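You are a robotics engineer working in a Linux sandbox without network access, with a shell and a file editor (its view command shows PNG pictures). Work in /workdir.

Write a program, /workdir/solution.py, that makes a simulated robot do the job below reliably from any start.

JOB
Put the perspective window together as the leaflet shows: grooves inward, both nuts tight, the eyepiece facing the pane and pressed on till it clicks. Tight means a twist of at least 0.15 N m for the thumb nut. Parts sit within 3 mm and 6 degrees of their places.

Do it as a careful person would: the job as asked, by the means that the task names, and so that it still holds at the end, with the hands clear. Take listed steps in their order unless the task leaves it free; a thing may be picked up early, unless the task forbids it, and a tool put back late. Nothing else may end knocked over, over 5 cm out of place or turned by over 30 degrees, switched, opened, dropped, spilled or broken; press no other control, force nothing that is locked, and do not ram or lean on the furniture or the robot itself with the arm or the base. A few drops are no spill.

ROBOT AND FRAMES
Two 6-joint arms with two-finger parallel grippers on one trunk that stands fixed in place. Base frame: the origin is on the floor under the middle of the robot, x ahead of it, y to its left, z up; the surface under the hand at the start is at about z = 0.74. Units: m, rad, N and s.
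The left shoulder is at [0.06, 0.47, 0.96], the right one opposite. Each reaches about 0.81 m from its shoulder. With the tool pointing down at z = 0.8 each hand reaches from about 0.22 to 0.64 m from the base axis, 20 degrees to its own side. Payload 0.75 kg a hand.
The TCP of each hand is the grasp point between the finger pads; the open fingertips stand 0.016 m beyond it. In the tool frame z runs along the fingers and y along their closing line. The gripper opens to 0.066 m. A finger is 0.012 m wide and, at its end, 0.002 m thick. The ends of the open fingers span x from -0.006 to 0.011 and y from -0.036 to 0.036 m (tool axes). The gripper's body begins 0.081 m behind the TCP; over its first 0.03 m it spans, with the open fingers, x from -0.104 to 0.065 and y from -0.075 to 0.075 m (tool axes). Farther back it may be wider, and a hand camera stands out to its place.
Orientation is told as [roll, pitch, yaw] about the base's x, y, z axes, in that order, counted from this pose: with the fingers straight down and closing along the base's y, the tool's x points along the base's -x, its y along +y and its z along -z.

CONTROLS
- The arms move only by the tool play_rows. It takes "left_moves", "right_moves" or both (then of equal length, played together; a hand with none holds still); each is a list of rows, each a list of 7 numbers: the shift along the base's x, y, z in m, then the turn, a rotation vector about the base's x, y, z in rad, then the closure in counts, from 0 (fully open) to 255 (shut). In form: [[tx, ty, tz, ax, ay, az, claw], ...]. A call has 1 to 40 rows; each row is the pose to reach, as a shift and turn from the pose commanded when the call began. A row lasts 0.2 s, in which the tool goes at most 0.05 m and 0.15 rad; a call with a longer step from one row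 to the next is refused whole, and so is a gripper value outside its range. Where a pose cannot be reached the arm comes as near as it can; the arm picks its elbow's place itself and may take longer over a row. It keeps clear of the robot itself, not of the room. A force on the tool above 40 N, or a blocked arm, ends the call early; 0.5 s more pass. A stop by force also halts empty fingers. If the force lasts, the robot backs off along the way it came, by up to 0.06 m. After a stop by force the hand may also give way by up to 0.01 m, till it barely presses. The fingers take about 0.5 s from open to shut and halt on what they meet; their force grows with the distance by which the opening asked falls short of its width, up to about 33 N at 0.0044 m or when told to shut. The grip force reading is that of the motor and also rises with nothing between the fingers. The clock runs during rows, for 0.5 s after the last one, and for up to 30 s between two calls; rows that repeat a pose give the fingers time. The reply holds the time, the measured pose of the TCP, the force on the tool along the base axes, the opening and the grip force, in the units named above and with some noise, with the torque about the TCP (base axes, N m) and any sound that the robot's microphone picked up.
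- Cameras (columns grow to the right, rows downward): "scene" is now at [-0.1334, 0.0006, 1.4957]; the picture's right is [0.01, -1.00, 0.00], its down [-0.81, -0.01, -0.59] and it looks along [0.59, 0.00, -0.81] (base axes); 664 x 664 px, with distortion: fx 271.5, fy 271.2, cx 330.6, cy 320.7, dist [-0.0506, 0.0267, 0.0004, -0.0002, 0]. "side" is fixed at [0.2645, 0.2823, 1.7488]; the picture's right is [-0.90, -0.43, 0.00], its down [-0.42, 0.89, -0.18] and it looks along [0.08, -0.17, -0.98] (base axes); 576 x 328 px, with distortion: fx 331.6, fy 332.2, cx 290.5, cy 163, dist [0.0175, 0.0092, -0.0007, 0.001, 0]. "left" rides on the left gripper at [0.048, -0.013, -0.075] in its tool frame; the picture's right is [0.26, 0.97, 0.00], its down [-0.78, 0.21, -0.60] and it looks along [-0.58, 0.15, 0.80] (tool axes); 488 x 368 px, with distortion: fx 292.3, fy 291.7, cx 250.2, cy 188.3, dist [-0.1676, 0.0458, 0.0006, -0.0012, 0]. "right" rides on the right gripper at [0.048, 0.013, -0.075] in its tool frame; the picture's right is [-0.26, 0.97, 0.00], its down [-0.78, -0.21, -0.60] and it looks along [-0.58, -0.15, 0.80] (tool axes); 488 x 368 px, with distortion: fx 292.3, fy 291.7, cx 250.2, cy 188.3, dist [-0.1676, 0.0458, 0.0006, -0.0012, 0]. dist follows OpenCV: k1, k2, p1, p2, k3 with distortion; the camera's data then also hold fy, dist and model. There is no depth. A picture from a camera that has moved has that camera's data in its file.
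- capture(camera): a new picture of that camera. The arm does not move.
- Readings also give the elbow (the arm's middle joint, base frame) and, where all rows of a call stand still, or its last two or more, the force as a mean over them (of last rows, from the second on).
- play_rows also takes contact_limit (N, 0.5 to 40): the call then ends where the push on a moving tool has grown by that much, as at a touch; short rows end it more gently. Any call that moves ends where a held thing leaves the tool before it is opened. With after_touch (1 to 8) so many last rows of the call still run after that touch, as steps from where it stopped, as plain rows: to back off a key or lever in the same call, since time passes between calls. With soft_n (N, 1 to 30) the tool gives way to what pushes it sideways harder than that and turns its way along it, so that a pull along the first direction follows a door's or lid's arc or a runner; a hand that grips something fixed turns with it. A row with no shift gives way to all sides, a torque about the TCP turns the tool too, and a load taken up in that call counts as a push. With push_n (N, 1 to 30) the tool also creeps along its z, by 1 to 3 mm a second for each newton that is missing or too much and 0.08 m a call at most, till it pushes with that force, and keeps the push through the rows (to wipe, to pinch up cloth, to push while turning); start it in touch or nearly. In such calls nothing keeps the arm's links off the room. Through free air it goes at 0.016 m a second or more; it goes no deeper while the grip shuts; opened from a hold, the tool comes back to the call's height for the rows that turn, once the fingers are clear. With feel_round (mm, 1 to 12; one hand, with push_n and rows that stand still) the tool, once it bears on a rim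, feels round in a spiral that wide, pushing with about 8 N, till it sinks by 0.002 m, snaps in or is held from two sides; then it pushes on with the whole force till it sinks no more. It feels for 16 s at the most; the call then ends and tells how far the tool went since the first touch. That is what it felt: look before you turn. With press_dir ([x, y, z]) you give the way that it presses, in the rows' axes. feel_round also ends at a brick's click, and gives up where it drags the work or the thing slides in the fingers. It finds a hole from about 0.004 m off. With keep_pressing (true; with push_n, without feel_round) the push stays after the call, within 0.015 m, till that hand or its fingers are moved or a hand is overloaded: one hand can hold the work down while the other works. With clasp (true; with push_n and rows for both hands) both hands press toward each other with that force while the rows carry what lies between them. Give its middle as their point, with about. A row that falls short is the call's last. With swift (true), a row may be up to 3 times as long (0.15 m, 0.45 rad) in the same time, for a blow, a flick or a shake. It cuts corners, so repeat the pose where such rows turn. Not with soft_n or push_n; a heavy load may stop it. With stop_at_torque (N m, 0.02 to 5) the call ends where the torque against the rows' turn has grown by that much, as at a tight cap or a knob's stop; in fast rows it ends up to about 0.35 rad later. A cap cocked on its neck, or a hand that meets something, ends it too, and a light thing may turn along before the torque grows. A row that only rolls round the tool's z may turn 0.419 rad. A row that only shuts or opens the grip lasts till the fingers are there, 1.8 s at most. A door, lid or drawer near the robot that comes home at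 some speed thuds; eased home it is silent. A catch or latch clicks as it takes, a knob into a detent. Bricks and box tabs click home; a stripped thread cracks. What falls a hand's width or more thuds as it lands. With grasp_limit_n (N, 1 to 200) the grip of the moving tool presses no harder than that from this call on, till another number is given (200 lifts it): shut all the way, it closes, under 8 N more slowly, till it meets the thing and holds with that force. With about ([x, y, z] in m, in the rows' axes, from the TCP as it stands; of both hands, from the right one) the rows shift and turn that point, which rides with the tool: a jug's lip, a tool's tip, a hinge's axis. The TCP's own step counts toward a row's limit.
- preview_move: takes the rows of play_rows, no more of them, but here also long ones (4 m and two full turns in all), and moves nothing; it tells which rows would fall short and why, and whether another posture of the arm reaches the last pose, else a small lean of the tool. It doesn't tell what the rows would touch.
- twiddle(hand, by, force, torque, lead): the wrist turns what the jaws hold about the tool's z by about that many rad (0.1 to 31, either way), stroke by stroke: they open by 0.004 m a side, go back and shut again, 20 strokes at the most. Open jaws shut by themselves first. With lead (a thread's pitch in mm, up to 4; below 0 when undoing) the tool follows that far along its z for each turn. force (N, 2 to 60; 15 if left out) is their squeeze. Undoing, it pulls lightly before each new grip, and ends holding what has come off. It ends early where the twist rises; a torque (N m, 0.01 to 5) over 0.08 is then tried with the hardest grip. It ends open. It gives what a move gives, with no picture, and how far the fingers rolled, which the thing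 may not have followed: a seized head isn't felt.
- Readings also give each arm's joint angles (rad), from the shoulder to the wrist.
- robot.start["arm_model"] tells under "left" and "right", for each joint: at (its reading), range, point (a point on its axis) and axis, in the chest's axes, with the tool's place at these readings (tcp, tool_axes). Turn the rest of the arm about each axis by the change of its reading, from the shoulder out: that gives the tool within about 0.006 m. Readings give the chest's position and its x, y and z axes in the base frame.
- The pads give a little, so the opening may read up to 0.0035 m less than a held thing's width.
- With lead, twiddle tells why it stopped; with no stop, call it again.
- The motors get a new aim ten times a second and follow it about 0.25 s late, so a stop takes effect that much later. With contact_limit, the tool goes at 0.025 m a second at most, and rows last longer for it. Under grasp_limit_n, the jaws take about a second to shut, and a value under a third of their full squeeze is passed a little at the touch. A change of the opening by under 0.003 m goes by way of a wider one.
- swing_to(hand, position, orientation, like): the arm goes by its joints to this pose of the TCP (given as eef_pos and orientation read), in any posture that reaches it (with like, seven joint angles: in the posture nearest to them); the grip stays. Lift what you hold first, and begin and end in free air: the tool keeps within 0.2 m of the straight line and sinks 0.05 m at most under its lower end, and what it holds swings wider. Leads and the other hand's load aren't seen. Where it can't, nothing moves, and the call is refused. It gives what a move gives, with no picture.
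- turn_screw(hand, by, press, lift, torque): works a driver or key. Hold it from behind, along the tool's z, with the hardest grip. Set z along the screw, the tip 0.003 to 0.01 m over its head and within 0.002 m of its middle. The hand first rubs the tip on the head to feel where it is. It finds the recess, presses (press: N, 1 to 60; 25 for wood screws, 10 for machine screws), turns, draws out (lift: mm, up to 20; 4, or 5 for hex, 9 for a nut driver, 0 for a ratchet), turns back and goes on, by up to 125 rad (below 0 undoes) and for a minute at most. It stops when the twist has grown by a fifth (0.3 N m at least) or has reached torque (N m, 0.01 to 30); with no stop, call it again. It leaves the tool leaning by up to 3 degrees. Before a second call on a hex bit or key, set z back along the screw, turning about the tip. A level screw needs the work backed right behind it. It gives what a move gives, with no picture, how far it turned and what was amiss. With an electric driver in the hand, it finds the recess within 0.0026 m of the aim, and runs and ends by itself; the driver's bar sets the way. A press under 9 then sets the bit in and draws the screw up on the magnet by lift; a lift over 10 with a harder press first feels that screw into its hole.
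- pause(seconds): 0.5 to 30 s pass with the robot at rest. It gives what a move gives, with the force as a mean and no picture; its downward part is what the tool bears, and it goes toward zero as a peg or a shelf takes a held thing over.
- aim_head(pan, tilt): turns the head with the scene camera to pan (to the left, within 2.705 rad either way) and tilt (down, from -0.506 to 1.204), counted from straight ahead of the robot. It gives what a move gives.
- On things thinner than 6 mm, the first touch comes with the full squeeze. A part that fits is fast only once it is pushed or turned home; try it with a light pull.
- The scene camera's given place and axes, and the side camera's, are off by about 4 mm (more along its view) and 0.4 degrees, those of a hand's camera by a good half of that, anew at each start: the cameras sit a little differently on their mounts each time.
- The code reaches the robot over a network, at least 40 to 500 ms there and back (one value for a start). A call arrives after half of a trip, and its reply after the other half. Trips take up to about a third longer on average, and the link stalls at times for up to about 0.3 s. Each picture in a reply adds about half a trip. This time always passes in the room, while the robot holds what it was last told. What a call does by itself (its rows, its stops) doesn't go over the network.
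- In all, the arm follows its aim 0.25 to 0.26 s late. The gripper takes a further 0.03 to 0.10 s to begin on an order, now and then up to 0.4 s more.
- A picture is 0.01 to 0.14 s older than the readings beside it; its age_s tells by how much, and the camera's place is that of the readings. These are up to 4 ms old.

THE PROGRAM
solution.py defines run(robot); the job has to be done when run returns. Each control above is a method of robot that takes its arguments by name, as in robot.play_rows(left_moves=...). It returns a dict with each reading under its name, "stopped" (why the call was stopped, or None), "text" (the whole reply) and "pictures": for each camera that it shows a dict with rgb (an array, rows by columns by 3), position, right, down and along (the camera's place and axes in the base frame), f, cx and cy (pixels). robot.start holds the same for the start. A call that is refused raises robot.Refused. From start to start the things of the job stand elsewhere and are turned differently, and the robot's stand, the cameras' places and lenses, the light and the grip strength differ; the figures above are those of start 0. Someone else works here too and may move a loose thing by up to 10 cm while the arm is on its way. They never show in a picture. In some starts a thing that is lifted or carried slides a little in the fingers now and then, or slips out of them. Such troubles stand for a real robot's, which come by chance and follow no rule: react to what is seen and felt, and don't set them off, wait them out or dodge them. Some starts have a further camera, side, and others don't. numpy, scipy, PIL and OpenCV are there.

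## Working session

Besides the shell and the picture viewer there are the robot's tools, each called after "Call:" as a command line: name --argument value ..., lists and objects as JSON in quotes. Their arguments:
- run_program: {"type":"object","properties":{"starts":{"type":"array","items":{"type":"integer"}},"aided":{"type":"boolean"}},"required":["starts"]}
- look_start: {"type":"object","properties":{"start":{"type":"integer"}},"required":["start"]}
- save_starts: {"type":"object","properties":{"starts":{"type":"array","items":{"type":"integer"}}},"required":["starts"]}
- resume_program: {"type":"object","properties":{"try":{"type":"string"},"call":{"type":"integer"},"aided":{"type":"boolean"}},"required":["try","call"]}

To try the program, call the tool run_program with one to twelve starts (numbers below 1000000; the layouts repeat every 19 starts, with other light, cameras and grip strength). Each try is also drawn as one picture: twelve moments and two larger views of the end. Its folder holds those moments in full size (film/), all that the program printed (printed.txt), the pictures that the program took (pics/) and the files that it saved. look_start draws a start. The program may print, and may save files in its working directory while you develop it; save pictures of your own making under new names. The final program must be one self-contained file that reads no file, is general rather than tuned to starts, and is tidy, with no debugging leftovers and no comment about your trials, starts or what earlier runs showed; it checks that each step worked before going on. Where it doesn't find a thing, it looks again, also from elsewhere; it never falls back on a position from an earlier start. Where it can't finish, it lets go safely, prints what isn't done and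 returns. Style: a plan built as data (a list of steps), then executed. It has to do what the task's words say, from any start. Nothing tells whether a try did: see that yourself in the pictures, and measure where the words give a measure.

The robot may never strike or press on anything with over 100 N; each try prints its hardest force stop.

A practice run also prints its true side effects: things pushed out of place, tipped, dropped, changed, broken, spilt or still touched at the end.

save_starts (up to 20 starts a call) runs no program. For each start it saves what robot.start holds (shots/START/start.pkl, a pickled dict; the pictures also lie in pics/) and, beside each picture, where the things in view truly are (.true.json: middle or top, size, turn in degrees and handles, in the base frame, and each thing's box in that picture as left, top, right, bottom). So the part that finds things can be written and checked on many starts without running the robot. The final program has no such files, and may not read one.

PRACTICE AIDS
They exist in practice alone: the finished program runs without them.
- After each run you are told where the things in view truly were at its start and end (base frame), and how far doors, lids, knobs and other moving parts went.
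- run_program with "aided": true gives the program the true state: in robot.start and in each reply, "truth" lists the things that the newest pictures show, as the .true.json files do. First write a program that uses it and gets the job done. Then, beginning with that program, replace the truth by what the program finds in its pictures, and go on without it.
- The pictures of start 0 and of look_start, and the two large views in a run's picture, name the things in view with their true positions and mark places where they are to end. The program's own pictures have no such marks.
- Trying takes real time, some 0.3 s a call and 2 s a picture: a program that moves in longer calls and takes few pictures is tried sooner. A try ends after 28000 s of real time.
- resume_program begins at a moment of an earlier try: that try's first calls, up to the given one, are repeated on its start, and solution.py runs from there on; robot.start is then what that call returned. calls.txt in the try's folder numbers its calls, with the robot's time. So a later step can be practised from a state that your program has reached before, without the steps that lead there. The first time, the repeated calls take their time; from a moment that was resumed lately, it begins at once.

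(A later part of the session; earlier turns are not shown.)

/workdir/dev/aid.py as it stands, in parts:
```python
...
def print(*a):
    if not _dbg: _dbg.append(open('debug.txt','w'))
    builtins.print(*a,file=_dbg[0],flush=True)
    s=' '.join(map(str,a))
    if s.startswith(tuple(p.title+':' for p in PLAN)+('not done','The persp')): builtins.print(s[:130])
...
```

Call:
resume_program --try "051_start235" --call 133 --aided true

```text
start 235: the program ran to its end; ended at 336 s after 2 calls; force stops 0; side effects: pw pane is still touched; picture: runs/053_start235/film.png
truly, at the start (base frame, m): window base middle [0.447, 0.043, 0.751], turned 48.0 degrees; grooved upright middle [0.401, 0.422, 0.825], turned -169.0 degrees; grooved upright middle [0.412, 0.368, 0.825], turned -169.0 degrees; grid pane middle [0.511, -0.237, 0.805], turned -85.0 degrees; top rail middle [0.343, -0.322, 0.759], turned -72.0 degrees; sight post middle [0.292, 0.041, 0.769], turned 129.0 degrees; thumb nut middle [0.501, 0.227, 0.747], turned -86.0 degrees; thumb nut middle [0.546, 0.304, 0.747], turned -70.0 degrees; eyepiece middle [0.615, 0.102, 0.76], turned 125.0 degrees; upright holder middle [0.412, 0.368, 0.751], turned -79.0 degrees; pane holder middle [0.511, -0.237, 0.753], turned -85.0 degrees; rail rest middle [0.343, -0.322, 0.747], turned -72.0 degrees; leaflet middle [0.783, 0.124, 0.873], turned -84.0 degrees
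truly, at the end (base frame, m): window base middle [0.439, 0.044, 0.751], turned 49.0 degrees; grooved upright middle [0.354, 0.018, 0.825], turned 49.0 degrees; grooved upright middle [0.458, 0.139, 0.826], turned -131.0 degrees; grid pane middle [0.414, 0.09, 0.937], turned 49.0 degrees; top rail middle [0.343, -0.322, 0.759], turned -72.0 degrees; sight post middle [0.292, 0.041, 0.769], turned 129.0 degrees; thumb nut middle [0.501, 0.227, 0.747], turned -86.0 degrees; thumb nut middle [0.546, 0.304, 0.747], turned -70.0 degrees; eyepiece middle [0.615, 0.102, 0.76], turned 125.0 degrees; upright holder middle [0.41, 0.368, 0.751], turned -79.0 degrees; pane holder middle [0.51, -0.237, 0.753], turned -84.0 degrees; leaflet middle [0.783, 0.124, 0.873], turned -84.0 degrees
{'left_eef_pos': [0.3831, 0.2317, 0.9705], 'left_orientation': [0.326, 1.426, 2.116], 'left_width': 0.066, 'right_eef_pos': [0.3993, 0.0748, 0.9955], 'right_orientation': [0.03, 0.574, -2.215], 'right_width': 0.003}
window base [0.439, 0.044, 0.751] 49.0 0 [0.74, 0.762]
grooved upright [0.354, 0.018, 0.825] 49.0 0 [0.748, 0.903]
grooved upright [0.458, 0.139, 0.826] -131.0 7 [0.748, 0.904]
grid pane [0.414, 0.09, 0.937] 49.0 21 [0.855, 1.019]
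window base [0.439, 0.044, 0.751] 49.0 0 [0.74, 0.762]
grooved upright [0.354, 0.018, 0.825] 49.0 0 [0.748, 0.903]
grooved upright [0.458, 0.139, 0.826] -131.0 7 [0.748, 0.904]
grid pane [0.414, 0.09, 0.937] 49.0 21 [0.855, 1.019]
```

Call:
resume_program --try "051_start235" --call 137 --aided true

```text
start 235: the program ran to its end; ended at 343 s after 2 calls; force stops 0; side effects: pw pane is still touched; picture: runs/054_start235/film.png
truly, at the start (base frame, m): window base middle [0.447, 0.043, 0.751], turned 48.0 degrees; grooved upright middle [0.401, 0.422, 0.825], turned -169.0 degrees; grooved upright middle [0.412, 0.368, 0.825], turned -169.0 degrees; grid pane middle [0.511, -0.237, 0.805], turned -85.0 degrees; top rail middle [0.343, -0.322, 0.759], turned -72.0 degrees; sight post middle [0.292, 0.041, 0.769], turned 129.0 degrees; thumb nut middle [0.501, 0.227, 0.747], turned -86.0 degrees; thumb nut middle [0.546, 0.304, 0.747], turned -70.0 degrees; eyepiece middle [0.615, 0.102, 0.76], turned 125.0 degrees; upright holder middle [0.412, 0.368, 0.751], turned -79.0 degrees; pane holder middle [0.511, -0.237, 0.753], turned -85.0 degrees; rail rest middle [0.343, -0.322, 0.747], turned -72.0 degrees; leaflet middle [0.783, 0.124, 0.873], turned -84.0 degrees
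truly, at the end (base frame, m): window base middle [0.436, 0.041, 0.751], turned 51.0 degrees; grooved upright middle [0.347, 0.007, 0.827], turned 50.0 degrees; grooved upright middle [0.448, 0.131, 0.825], turned -129.0 degrees; grid pane middle [0.389, 0.054, 0.928], turned 49.0 degrees; top rail middle [0.343, -0.322, 0.759], turned -72.0 degrees; sight post middle [0.292, 0.041, 0.769], turned 129.0 degrees; thumb nut middle [0.501, 0.227, 0.747], turned -86.0 degrees; thumb nut middle [0.546, 0.304, 0.747], turned -70.0 degrees; eyepiece middle [0.615, 0.102, 0.76], turned 125.0 degrees; upright holder middle [0.41, 0.368, 0.751], turned -79.0 degrees; pane holder middle [0.51, -0.237, 0.753], turned -84.0 degrees; leaflet middle [0.783, 0.124, 0.873], turned -84.0 degrees; rail rest middle [0.343, -0.322, 0.747], turned -72.0 degrees
{'left_eef_pos': [0.3829, 0.2318, 0.9703], 'left_orientation': [0.333, 1.424, 2.124], 'left_width': 0.066, 'right_eef_pos': [0.3832, 0.0493, 0.9824], 'right_orientation': [0.009, 0.246, -2.23], 'right_width': 0.003}
window base [0.436, 0.042, 0.751] 50.0 0 [0.74, 0.762]
grooved upright [0.347, 0.007, 0.827] 50.0 7 [0.748, 0.905]
grooved upright [0.448, 0.131, 0.825] -130.0 0 [0.748, 0.903]
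grid pane [0.389, 0.054, 0.921] 49.0 10 [0.85, 0.991]
window base [0.436, 0.041, 0.751] 51.0 0 [0.74, 0.762]
grooved upright [0.347, 0.007, 0.827] 50.0 6 [0.748, 0.905]
grooved upright [0.448, 0.131, 0.825] -129.0 0 [0.748, 0.903]
grid pane [0.389, 0.054, 0.928] 49.0 10 [0.857, 0.999]
```

```bash
cd /workdir && cp bak/solution_050.py solution.py
```

```text
(no output)
```

```bash
cd /workdir; cmp solution.py bak/solution_050.py && echo same; wc -l solution.py; ls; ls runs | tail -40; cat dev/ends.py
```

```text
same
2285 solution.py
bak
dev
pics
runs
shots
solution.py
src
start0
045_start204
045_start205
045_start206
045_start207
045_start208
045_start209
045_start210
045_start211
046_start200
046_start202
047_start200
048_start200
049_start200
050_start212
050_start213
050_start214
050_start215
050_start216
050_start217
050_start218
050_start219
050_start220
050_start221
050_start222
050_start223
051_start224
051_start225
051_start226
051_start227
051_start228
051_start229
051_start230
051_start231
051_start232
051_start233
051_start234
051_start235
052_start235
053_start235
054_start235
# rows: start base(x y yaw) up up pane rail post nut nut eye, each x y z yaw
import sys,numpy as np
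SE={'u':[(-.076,.048,.8255,0,360),(.076,.048,.8255,180,360)],'p':[(0,.048,.8215,0,180)],'r':[(0,.048,.887,0,180)],'s':[(0,-.052,.777,0,90)],'n':[(-.079,.048,.899,0,1e-9),(.079,.048,.899,0,1e-9)],'e':[(0,-.052,.816,0,180)]}
for l in sys.stdin:
    v=np.array(l.split(),float); n,(bx,by,b),P=int(v[0]),v[1:4],v[4:].reshape(8,4); c,s=np.cos(np.radians(b)),np.sin(np.radians(b)); worst=[0,0]
    for k,(x,y,z,a) in zip('uuprsnne',P):
        loc=np.array([c*(x-bx)+s*(y-by),-s*(x-bx)+c*(y-by),z])
        seat=min(SE[k],key=lambda t:np.linalg.norm(loc-t[:3])); per=seat[4]
        worst=np.maximum(worst,[1000*np.linalg.norm(loc-seat[:3]),abs((a-b-seat[3]+per/2)%per-per/2)])
    print(n,'worst mm %.1f deg %.0f'%tuple(worst))
```

```bash
cd /workdir; ls runs/051_start224; ls runs/051_start224/film; for i in 224 225 226 227 228 229 230 231 232 233 234 235; do echo "== $i"; cat runs/051_start$i/printed.txt | tail -12; done; wc -l src/*
```

```text
calls.txt
film
film.png
pics
printed.txt
solution.py
00_0s.png
01_37s.png
02_85s.png
03_130s.png
04_195s.png
05_271s.png
06_433s.png
07_605s.png
08_780s.png
09_914s.png
10_1076s.png
11_1238s.png
== 224
tighten the first nut: the base is not recognised from above
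The perspective window is put together.
== 225
take the hands away: no free way for the left arm
The perspective window is put together.
== 226
The perspective window is put together.
== 227
set the base within reach: the base is not where it was
The perspective window is put together.
== 228
slide the pane down the grooves: the pane does not go home
The perspective window is put together.
== 229
The perspective window is put together.
== 230
set the base within reach: the left hand is held up
set the base within reach: the hands were stopped at the base
press the eyepiece on: no free way for the left arm
The perspective window is put together.
== 231
set the base within reach: the hands cannot get at the base to move it
The perspective window is put together.
== 232
The perspective window is put together.
== 233
set the base within reach: the hands were stopped at the base
The perspective window is put together.
== 234
start the second nut: the fingers did not close on the nut 1
start the second nut: the nut 1 is not where it was
The perspective window is put together.
== 235
slide the pane down the grooves: the right hand is held up
tighten the first nut: the base is not recognised from above
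tighten the second nut: the base is not where it was
stand the post in the base: there is no way to move the post
stand the post in the base: there is no way to move the post
stand the post in the base: there is no way to move the post
stand the post in the base: there is no way to move the post
stand the post in the base: there is no way to move the post
stand the post in the base: there is no way to move the post
stand the post in the base: there is no way to move the post
Not done: stand the post in the base; press the eyepiece on; take the hands away.
   130 src/01_geometry.py
    68 src/02_kinematics.py
   126 src/03_shape.py
   113 src/04_parts.py
   133 src/05_view.py
   228 src/06_world.py
   192 src/07_arm.py
   115 src/08_search.py
   253 src/09_job.py
   197 src/10_hands.py
   343 src/11_fitting.py
   260 src/12_layout.py
   140 src/13_plan.py
  2298 total
```

```bash
cd /workdir; python3 -c "
from PIL import Image
im=Image.open('runs/051_start224/film.png'); print(im.size)
im=Image.open('runs/051_start224/film/11_1238s.png'); print(im.size)
"; ls runs/051_start224/pics | tail -5; tail -5 runs/051_start224/calls.txt; ls dev
```

```text
(1280, 1000)
(640, 400)
554_right.png
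555_left.json
555_left.png
563_left.json
563_left.png
507 1226.8 s play_rows
508 1229.8 s play_rows
509 1230.0 s capture
510 1234.4 s play_rows
511 1237.7 s play_rows
aid.py
base0.py
build.sh
cal1.py
cal2.py
cal3.py
cal4.py
cal5.py
calls.py
cam.py
ck.py
clean.sh
det0.py
det1.py
det2.py
det3.py
det4.py
det5.py
ed.py
ends.py
eye.py
full.py
id1.py
id2.py
id3.py
k0.py
kin.py
margin.py
mont.py
null.py
nutfit.py
nuts.py
off.py
pics.py
pinch.py
plan0.py
plan1.py
plot.py
probe.py
refit.py
see.py
shoves.py
slides.py
stand.py
strokes.py
tries.py
vis0.py
wide.py
x1.py
x10.py
x11.py
x12.py
x13.py
x14.py
x15.py
x16.py
x17.py
x2.py
x3.py
x4.py
x5.py
x6.py
x7.py
x8.py
x9.py
```

View /workdir/runs/051_start224/film.png

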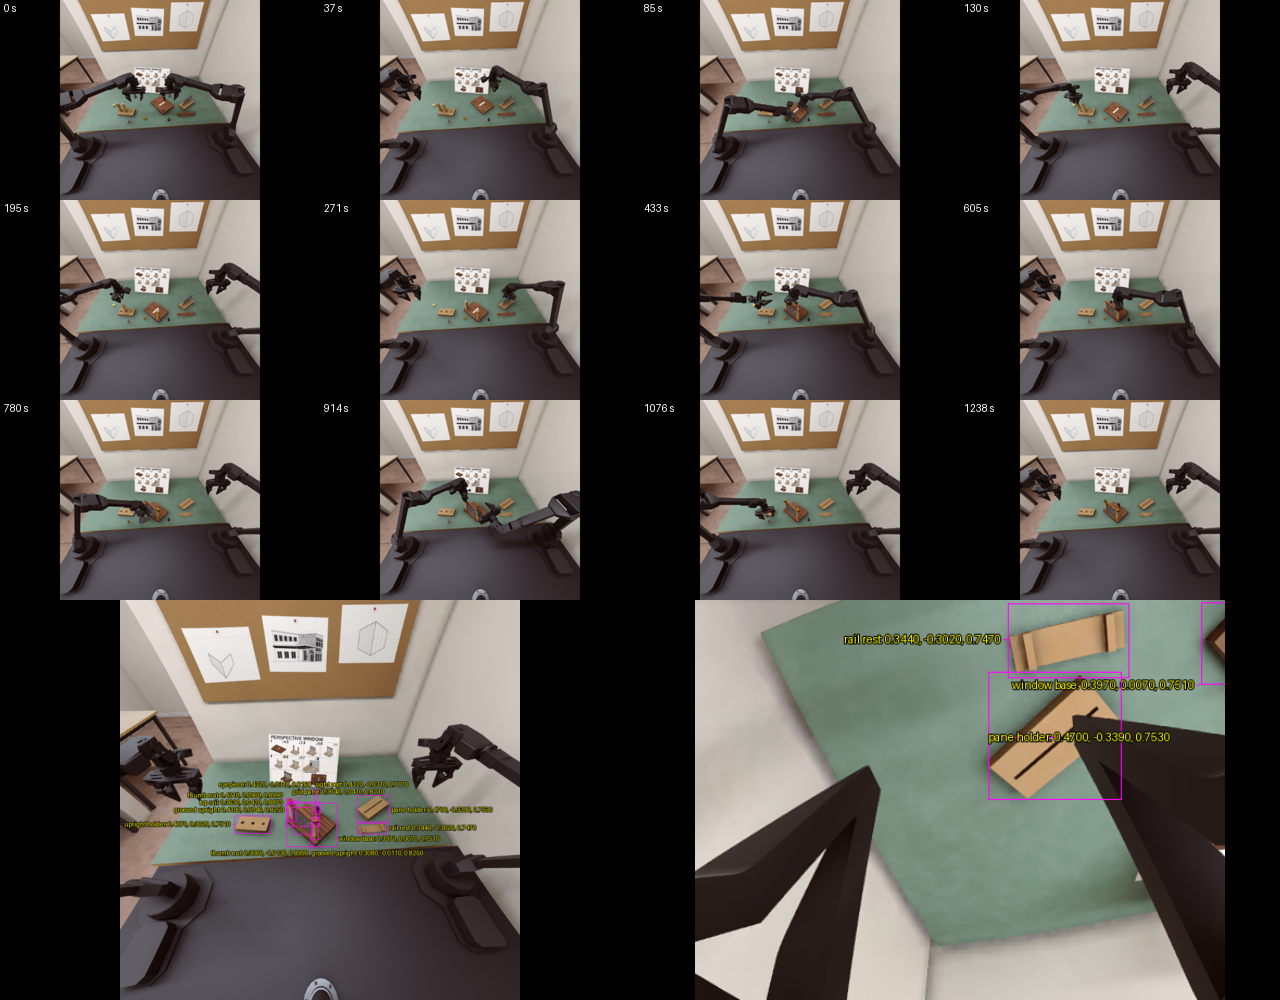

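```bash
cd /workdir; cat src/11_fitting.py
```

```text
# ---------------------------------------------------------------- putting in

STROKE = 2.5  # the last joint swings this far to either side
THREAD = 0.006  # a nut takes the thread this far above its seat
PITCH = 0.001
HOVER = 0.0045
BACK = 0.004  # the leading corner is set in this far from the wall
SNUG = 0.15  # the twist that ends a long stroke
FIRM, TIGHT = 0.28, 0.18  # a short one ends at the first, or at no less than the second where the fingers slip
SEATED = (0.0006, 0.0006, 0.003, 0.02, 0.02, 0.03)


class Fitting:
    """Leads a held part into its seat. Poses of the part are given in the seat's frame."""

    def __init__(self, job, name, seat, home, corner):
        self.job, self.world, self.name, self.seat, self.home = job, job.world, name, seat, home
        thing = self.world.things[name]
        self.arm, self.kind, self.how = job.arms[thing.parent], thing.kind, HANDLING[thing.kind]
        self.ends = np.outer((1, -1), (STUD_SPREAD * (thing.kind in ('pane', 'rail')), 0, 0))
        self.force, self.drift, self.clicks = FREE, np.zeros(3), job.clicks
        self.corner, self.way = corner, corner / max(norm(corner), 1e-9)

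    @property
    def clicked(self):
        return self.kind == 'eyepiece' and self.job.clicks > self.clicks

    @property
    def caught(self):
        """Whether the part has snapped on or taken its thread, and would lift its seat along."""
        return self.clicked or self.kind == 'nut' and self.place[2] < self.how.entry - 0.0028 and norm(self.place[:2]) < 0.006

    @property
    def sunk(self):
        """Whether a tenon is well down in its mortise, where a pull might wedge it and lift the base along."""
        return self.kind in ('upright', 'post') and self.place[2] < TENON - 0.0035

    @property
    def frame(self):
        return self.world.where('base') @ self.home

    @property
    def place(self):
        """Where the leading corner is, from where it belongs."""
        return apply(inv(self.frame) @ self.world.where(self.name), self.corner) - self.corner

    @property
    def point(self):
        return apply(inv(self.arm.tool) @ self.world.where(self.name), self.corner)

    def effort(self):
        """How awkward this way in is for the arm."""
        arm = self.arm
        postures = solve(arm.side, np.array([self.over(0.03), self.over(0), self.tool_at(FREE)]))
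        gap = self.world.clearance(arm.side, postures, load=(), other=()).min()
        return (min(strain(postures[1:]).max(), 9) - 30 * min(slack(postures[1:]).min(), 0)
                + 0.15 * abs(postures[0] - arm.joints).max() + 100 * max(0.012 - gap, 0) + 20 * (gap < -0.002))

    def tool_at(self, place, tilt=0.0, twist=0.0):
        part = self.frame @ flat(*place + self.corner, twist) @ pose(-self.corner) @ tipped(self.corner, tilt)
        return part @ inv(self.world.where(self.name)) @ self.arm.tool

    def over(self, gap):
        return self.tool_at((self.how.entry + gap) * UP - BACK * self.way, self.how.tilt)

    def move(self, place, tilt, force, rows, twist=0.0):
        force = self.frame[:3, :3] @ force
        reply = self.arm.work([(self.tool_at(place, tilt, twist), force, rows)], self.point, self.force)
        self.force = force
        print('     at', self.place * 1000, rel(self.job, self.name, self.home)[3:], reply.get('heard', ''))  # dev
        if reply['stopped']:
            raise Trouble('the %s would not go in: %s' % (self.name, reply['stopped']))

    def watch(self):
        """Looks at part and base from both hands, and from elsewhere if they do not show."""
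        job, arm, mate = self.job, self.arm, MATE[self.arm.side]
        keep_hold(job, self.name)
        seen = {**job.look(arm.side), **job.look(mate)}
        if self.sunk and 'base' not in seen:
            self.follow_shove()
        for enough in (0.001, 0.001, 0.0013, 0.0017):
            print(brief(seen, self.name, 'base'), self.place * 1000, rel(self.job, self.name, self.home)[3:], self.world.doubt('base', self.name) * 1000)  # dev
            if {self.name, 'base'} <= set(seen) and self.world.doubt('base', self.name)[:3].max() < enough:
                return
            ahead = solve(arm.side, np.array([arm.tool, self.over(0), self.tool_at(FREE)]))
            seen.update(job.inspect(mate, self.name, 'base', other=ahead, afresh=True))
        raise Trouble('the %s and the base are not seen well enough' % self.name)

    def follow_shove(self):
        """Takes the base to have gone along with the tenon that is in it."""
        shove = norm(self.place[:2])
        print('   follow shove', self.place * 1000)  # dev
        self.world.unsettle('base', self.frame, (shove, shove, 0, 0, 0, 4 * shove))
        self.world.constrain('base', self.name, self.home, (0.001, 0.001, 1, 1, 1, 0.05))

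    def approach(self):
        job, arm = self.job, self.arm
        job.go(arm.side, forward(arm.side, arm.lifted(solve(arm.side, self.over(0)), 0.03)))
        keep_hold(job, self.name)
        job.look(arm.side)
        ahead = solve(arm.side, np.array([arm.tool, self.over(0), self.tool_at(FREE)]))
        if self.name not in job.inspect(MATE[arm.side], self.name, 'base', other=ahead):
            self.watch()

    def hold_at(self, target, point):
        """Settles a point of the tool at a target, which is worked out anew after each look."""
        for near in (0.0013, 0.0013, 0.002, 0.002, 0.003):
            self.arm.settle(target(), 0.0008, point, till=lambda: self.caught)
            self.force = FREE
            if not self.caught:
                self.watch()
            if self.caught or self.arm.miss(target(), point) < near:
                return
        raise Trouble('the %s cannot be held over its place' % self.name)

    def line_up(self):
        hover = HOVER + 0.003 * (self.kind == 'nut')
        self.arm.glide(self.over(hover + 0.004))
        self.hold_at(lambda: self.over(hover), self.point)

    def drop_in(self):
        """Lowers the part straight. Where it meets the rim it is lifted, and lowered again against its drift."""
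        entry = self.how.entry
        for _ in range(5):
            self.move((entry - 0.001) * UP - self.drift, 0, -1.5 * UP, 6)
            self.drift = (self.drift + 0.6 * self.place * (1, 1, 0)).clip(-0.0025, 0.0025)
            for push in (2, 3.5):
                if self.place[2] > entry - 0.0035:
                    self.move((entry - 0.004) * UP, 0, -push * UP, 4)
            if self.place[2] < entry - 0.0028:
                return True
            self.move((entry + HOVER) * UP, 0, FREE, 5)
        return False

    def land(self):
        """Sets the leading corner into the mouth of the seat."""
        for push in (1.5, 3):
            self.move((self.how.entry - 0.001) * UP - BACK * self.way, self.how.tilt, -push * UP, 6)
            if self.place[2] < self.how.entry + 0.0003:
                return

    def tip_in(self):
        """Slides the leading corner of a tenon to one wall and then to the other, and brings the part upright.

        The part swivels between the pads under little force, so that way comes first, while no wall rubs.
        """
        how, mouth, push = self.how, self.how.entry * UP, FREE
        closing = abs((inv(self.frame) @ self.arm.tool)[:3, 1]) > 0.7
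        firm, soft = np.sign(self.way) * closing, np.sign(self.way) * ~closing
        self.land()
        while self.place[2] > how.entry - 0.0035 and self.place @ soft < 0.0035 and push @ soft < 1.5:
            push = push + 0.4 * soft
            self.move(mouth - 0.002 * UP - max(0.002, 0.004 + self.place @ firm) * firm, how.tilt, push - UP, 4)
        for twist in (0, 0, 0, 0.03, -0.03, 0.02, -0.02):
            if self.place[2] < how.entry - 0.0035 or self.place @ firm > 0.006:
                break
            if push @ firm < 1.3 or self.place @ firm < 0.002:
                push = push + 0.35 * firm
            self.move(mouth - 0.003 * UP, how.tilt, push - 2 * UP, 4, twist)
        if self.place[2] > how.entry - 0.0025:
            return False
        self.move(self.place * (1, 1, 0) + mouth - 0.006 * UP, 0, -2 * UP, 10)
        return True

    def thread_in(self):
        """Slides one corner of the pane into its groove, lets the other find its own and brings the pane upright."""
        how, mouth = self.how, self.how.entry * UP
        self.land()
        for push in (0.3, 0.8, 1.2, 1.6, 2.0):
            if self.place[2] < how.entry - 0.003 and self.place @ self.way > -0.001:
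                break
            self.move(mouth - 0.003 * UP, how.tilt, push * self.way - 2 * UP, 4)
        if self.place[2] > how.entry - 0.002:
            return False
        level = mouth - 2 * how.corner[0] * how.tilt * UP
        far = apply(inv(self.arm.tool) @ self.world.where(self.name), -self.corner)
        self.hold_at(lambda: self.tool_at(level + 0.002 * self.way + 0.003 * UP, how.tilt), far)
        self.move(level + 0.002 * self.way - 0.005 * UP, how.tilt, -1.5 * UP, 6)
        if not self.is_in():
            return False
        self.move(level - 0.005 * UP, 0, -2 * UP, 10)
        return True

    def is_in(self):
        self.touched()
        try:
            self.watch()
        except Trouble:
            if not (self.sunk and self.world.carried(self.arm.side) and self.world.things['base'].found):
                raise
            print('   by feel', self.place * 1000)  # dev
            self.job.upset = True  # the part is put home by feel, and the table is looked over afterwards
            return True
        ends = apply(inv(self.frame) @ self.world.where(self.name), self.ends)
        print('   ends', (ends - self.ends).ravel() * 1000)  # dev
        return ends[:, 2].max() < self.how.entry - 0.002 and norm((ends - self.ends)[:, :2]).max() < 0.006

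    def touched(self):
        """The base is light, what stands on it has play, and the pads let the held part tip."""
        world = self.world
        world.loosen('base', (0.002, 0.002, 0, 0, 0, 0.015))
        world.unsettle(self.name, self.arm.tool, (0.0005, 0.0003, 0.0005, 0.015, 0.02, 0.005))
        for name in self.job.fitted.values():
            world.loosen(name, (0.0005, 0.0005, 0, 0.012, 0.012, 0.01))

    def back_off(self):
        self.arm.work([(raised(self.arm.tool, self.how.entry + 0.016 - self.place[2]), FREE, 8)], self.point, self.force)
        self.force = FREE
        self.touched()
        self.job.look(self.arm.side)

    def send_home(self):
        aside = self.place * (1, 1, 0)
        self.move(aside, 0, -2 * UP, 4 + int(self.how.entry / 0.005))
        for push, near in ((self.how.push, 0.003), (2 * self.how.push, 0.008)):
            self.move(aside, 0, -push * UP, 4)
            if self.kind != 'eyepiece' and self.place[2] > near:
                self.is_in()  # it may have slid in the fingers
            if self.clicked if self.kind == 'eyepiece' else self.place[2] < near:
                return self.move(self.place, 0, -min(push / 2, 3) * UP, 3)
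        raise Trouble('the %s does not go home' % self.name)

    def enter(self):
        """Gets the part into the mouth of its seat; a nut slips over its stud as far as the thread."""
        way_in = self.thread_in if self.kind == 'pane' else self.tip_in if self.how.tilt else self.drop_in
        for _ in range(5):
            self.line_up()
            if (self.caught or way_in()) and (self.caught or self.is_in()):
                return
            self.back_off()
        raise Trouble('the %s does not enter' % self.name)

    def put_in(self):
        job, nut = self.job, self.kind == 'nut'
        self.approach()
        self.enter()
        if not nut:
            self.send_home()
        self.touched()
        home = raised(self.home, THREAD * nut)
        self.world.put(self.name, 'base', home, SEATED)
        job.proud[self.seat] = THREAD * nut
        if nut or self.clicked:
            # It is fast now, and must not be pulled at again whatever the pictures show.
            job.fitted[self.seat] = self.name
        self.arm.grip(claw_for(self.how.gape))
        self.arm.rise(hover_height(self.kind))
        check_seat(job, self.name, home, MATE[self.arm.side], 0.004 if nut else 0.002)
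        job.fitted[self.seat] = self.name


def check_seat(job, name, seat, side, proud):
    """Makes sure with the hands' cameras that a part sits in its place, or at most so much above it."""
    world, faults = job.world, 0
    for glance in range(5):
        world.put(name, 'base', seat, SEATED)
        if glance:
            job.park(MATE[side])
        seen = job.inspect(side, name, 'base', afresh=glance > 1) if glance else job.look(side)
        off = between(world.where('base') @ seat, world.where(name))
        print('   sits', brief(seen, name, 'base'), off * 1000, world.doubt('base', name) * 1000)  # dev
        if name in seen and world.doubt('base', name)[2] < 0.001:
            if norm(off[:2]) < 0.0025 and off[2] < proud and norm(off[3:]) < 0.08:
                return world.constrain('base', name, seat, (0.0004, 0.0004, 0.0004, 0.02, 0.02, 0.02))
            faults += 1
        if faults == 2:
            break
        side = MATE[side] if glance == 2 else side
    raise Trouble('the %s does not sit in its place' % name)


class Tightening:
    """Turns a nut down stroke by stroke. The hand presses on it meanwhile, so that the base cannot turn along."""

    def __init__(self, job, seat):
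        self.job, self.world, self.seat, self.name = job, job.world, seat, job.fitted[seat]
        self.arm = job.arms[min(SIDES, key=lambda side: turning_costs(seat, side, job.world.where('base')))]
        self.gape = claw_for(HANDLING['nut'].gape)

    @property
    def place(self):
        """Where the nut is on the base by now."""
        return raised(SEATS[self.seat][1], max(self.job.proud[self.seat], 0))

    @property
    def wound_back(self):
        q = solve(self.arm.side, pose(apply(self.world.where('base') @ self.place, TURNING_HEIGHT * UP), FINGERS_DOWN))
        return forward(self.arm.side, np.r_[q[:5], -STROKE])

    def come_down(self):
        job, side = self.job, self.arm.side
        self.world.put(self.name, 'base', self.place, SEATED)
        job.go(side, raised(self.wound_back, 0.018), self.gape)
        seen = {**job.look(side), **job.look(MATE[side])}
        if 'base' not in seen and 'base' not in job.inspect(MATE[side], 'base', side, afresh=True):
            raise Trouble('the base is not recognised from above')
        self.arm.glide(raised(self.wound_back, 0.001))

    def stroke(self, angle, step, torque):
        """Tells whether the twist has risen by that torque; if so the hand is drawn back."""
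        arm = self.arm
        if norm(self.wound_back[:3, 3] - arm.tool[:3, 3]) > 0.0018:
            arm.settle(self.wound_back, 0.0015, tries=3)
        arm.grip(255, grasp_limit_n=200)
        if not holding(arm, 'nut'):
            raise Trouble('the fingers did not close on the %s' % self.name)
        arm.relax()
        arm.work([(arm.tool, -10 * UP, 4)])
        begun = arm.joints[5]
        reply = arm.roll(arm.aim[5] + angle, step, stop_at_torque=torque)
        print('     stroke', torque, round(self.job.proud[self.seat] * 1000, 2), (arm.tool[:3, 3] - self.wound_back[:3, 3]) * 1000, round(arm.joints[5] - begun, 2), arm.width, reply[arm.side + '_torque'][2], reply[arm.side + '_force'][2], bool(reply['stopped']), reply.get('heard', ''))  # dev
        self.job.proud[self.seat] -= PITCH * (arm.joints[5] - begun) / (2 * np.pi)
        if not reply['stopped']:
            arm.relax()
            arm.grip(claw_for(0.038))
            arm.roll(-STROKE)
            return False
        arm.grip(self.gape)
        arm.rise(0.025)
        self.world.loosen('base', (0.004, 0.004, 0, 0, 0, 0.05))
        if 'torque' not in reply['stopped']:
            raise Trouble('the hand was stopped at the %s' % self.name)
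        return True


def tighten(job, seat):
    """Long strokes run the nut down till the twist rises; a short, slow one with a new grip has to confirm that."""
    work, snug, slips = Tightening(job, seat), False, job.setbacks
    work.come_down()
    for _ in range(24):
        short = snug or job.proud[seat] <= 0
        if work.stroke(0.75, 0.05, max(FIRM - 0.04 * slips, TIGHT)) if short else work.stroke(2 * STROKE, 0.15, SNUG):
            if snug:
                return check_seat(job, work.name, SEATS[seat][1], MATE[work.arm.side], 0.0013 + 0.0003 * job.setbacks)
            snug = True
            work.come_down()
        elif job.proud[seat] > PITCH / 2:
            snug = False
        elif snug or job.proud[seat] < -PITCH / 4:
            slips += 1
    raise Trouble('the %s does not get tight' % work.name)
```

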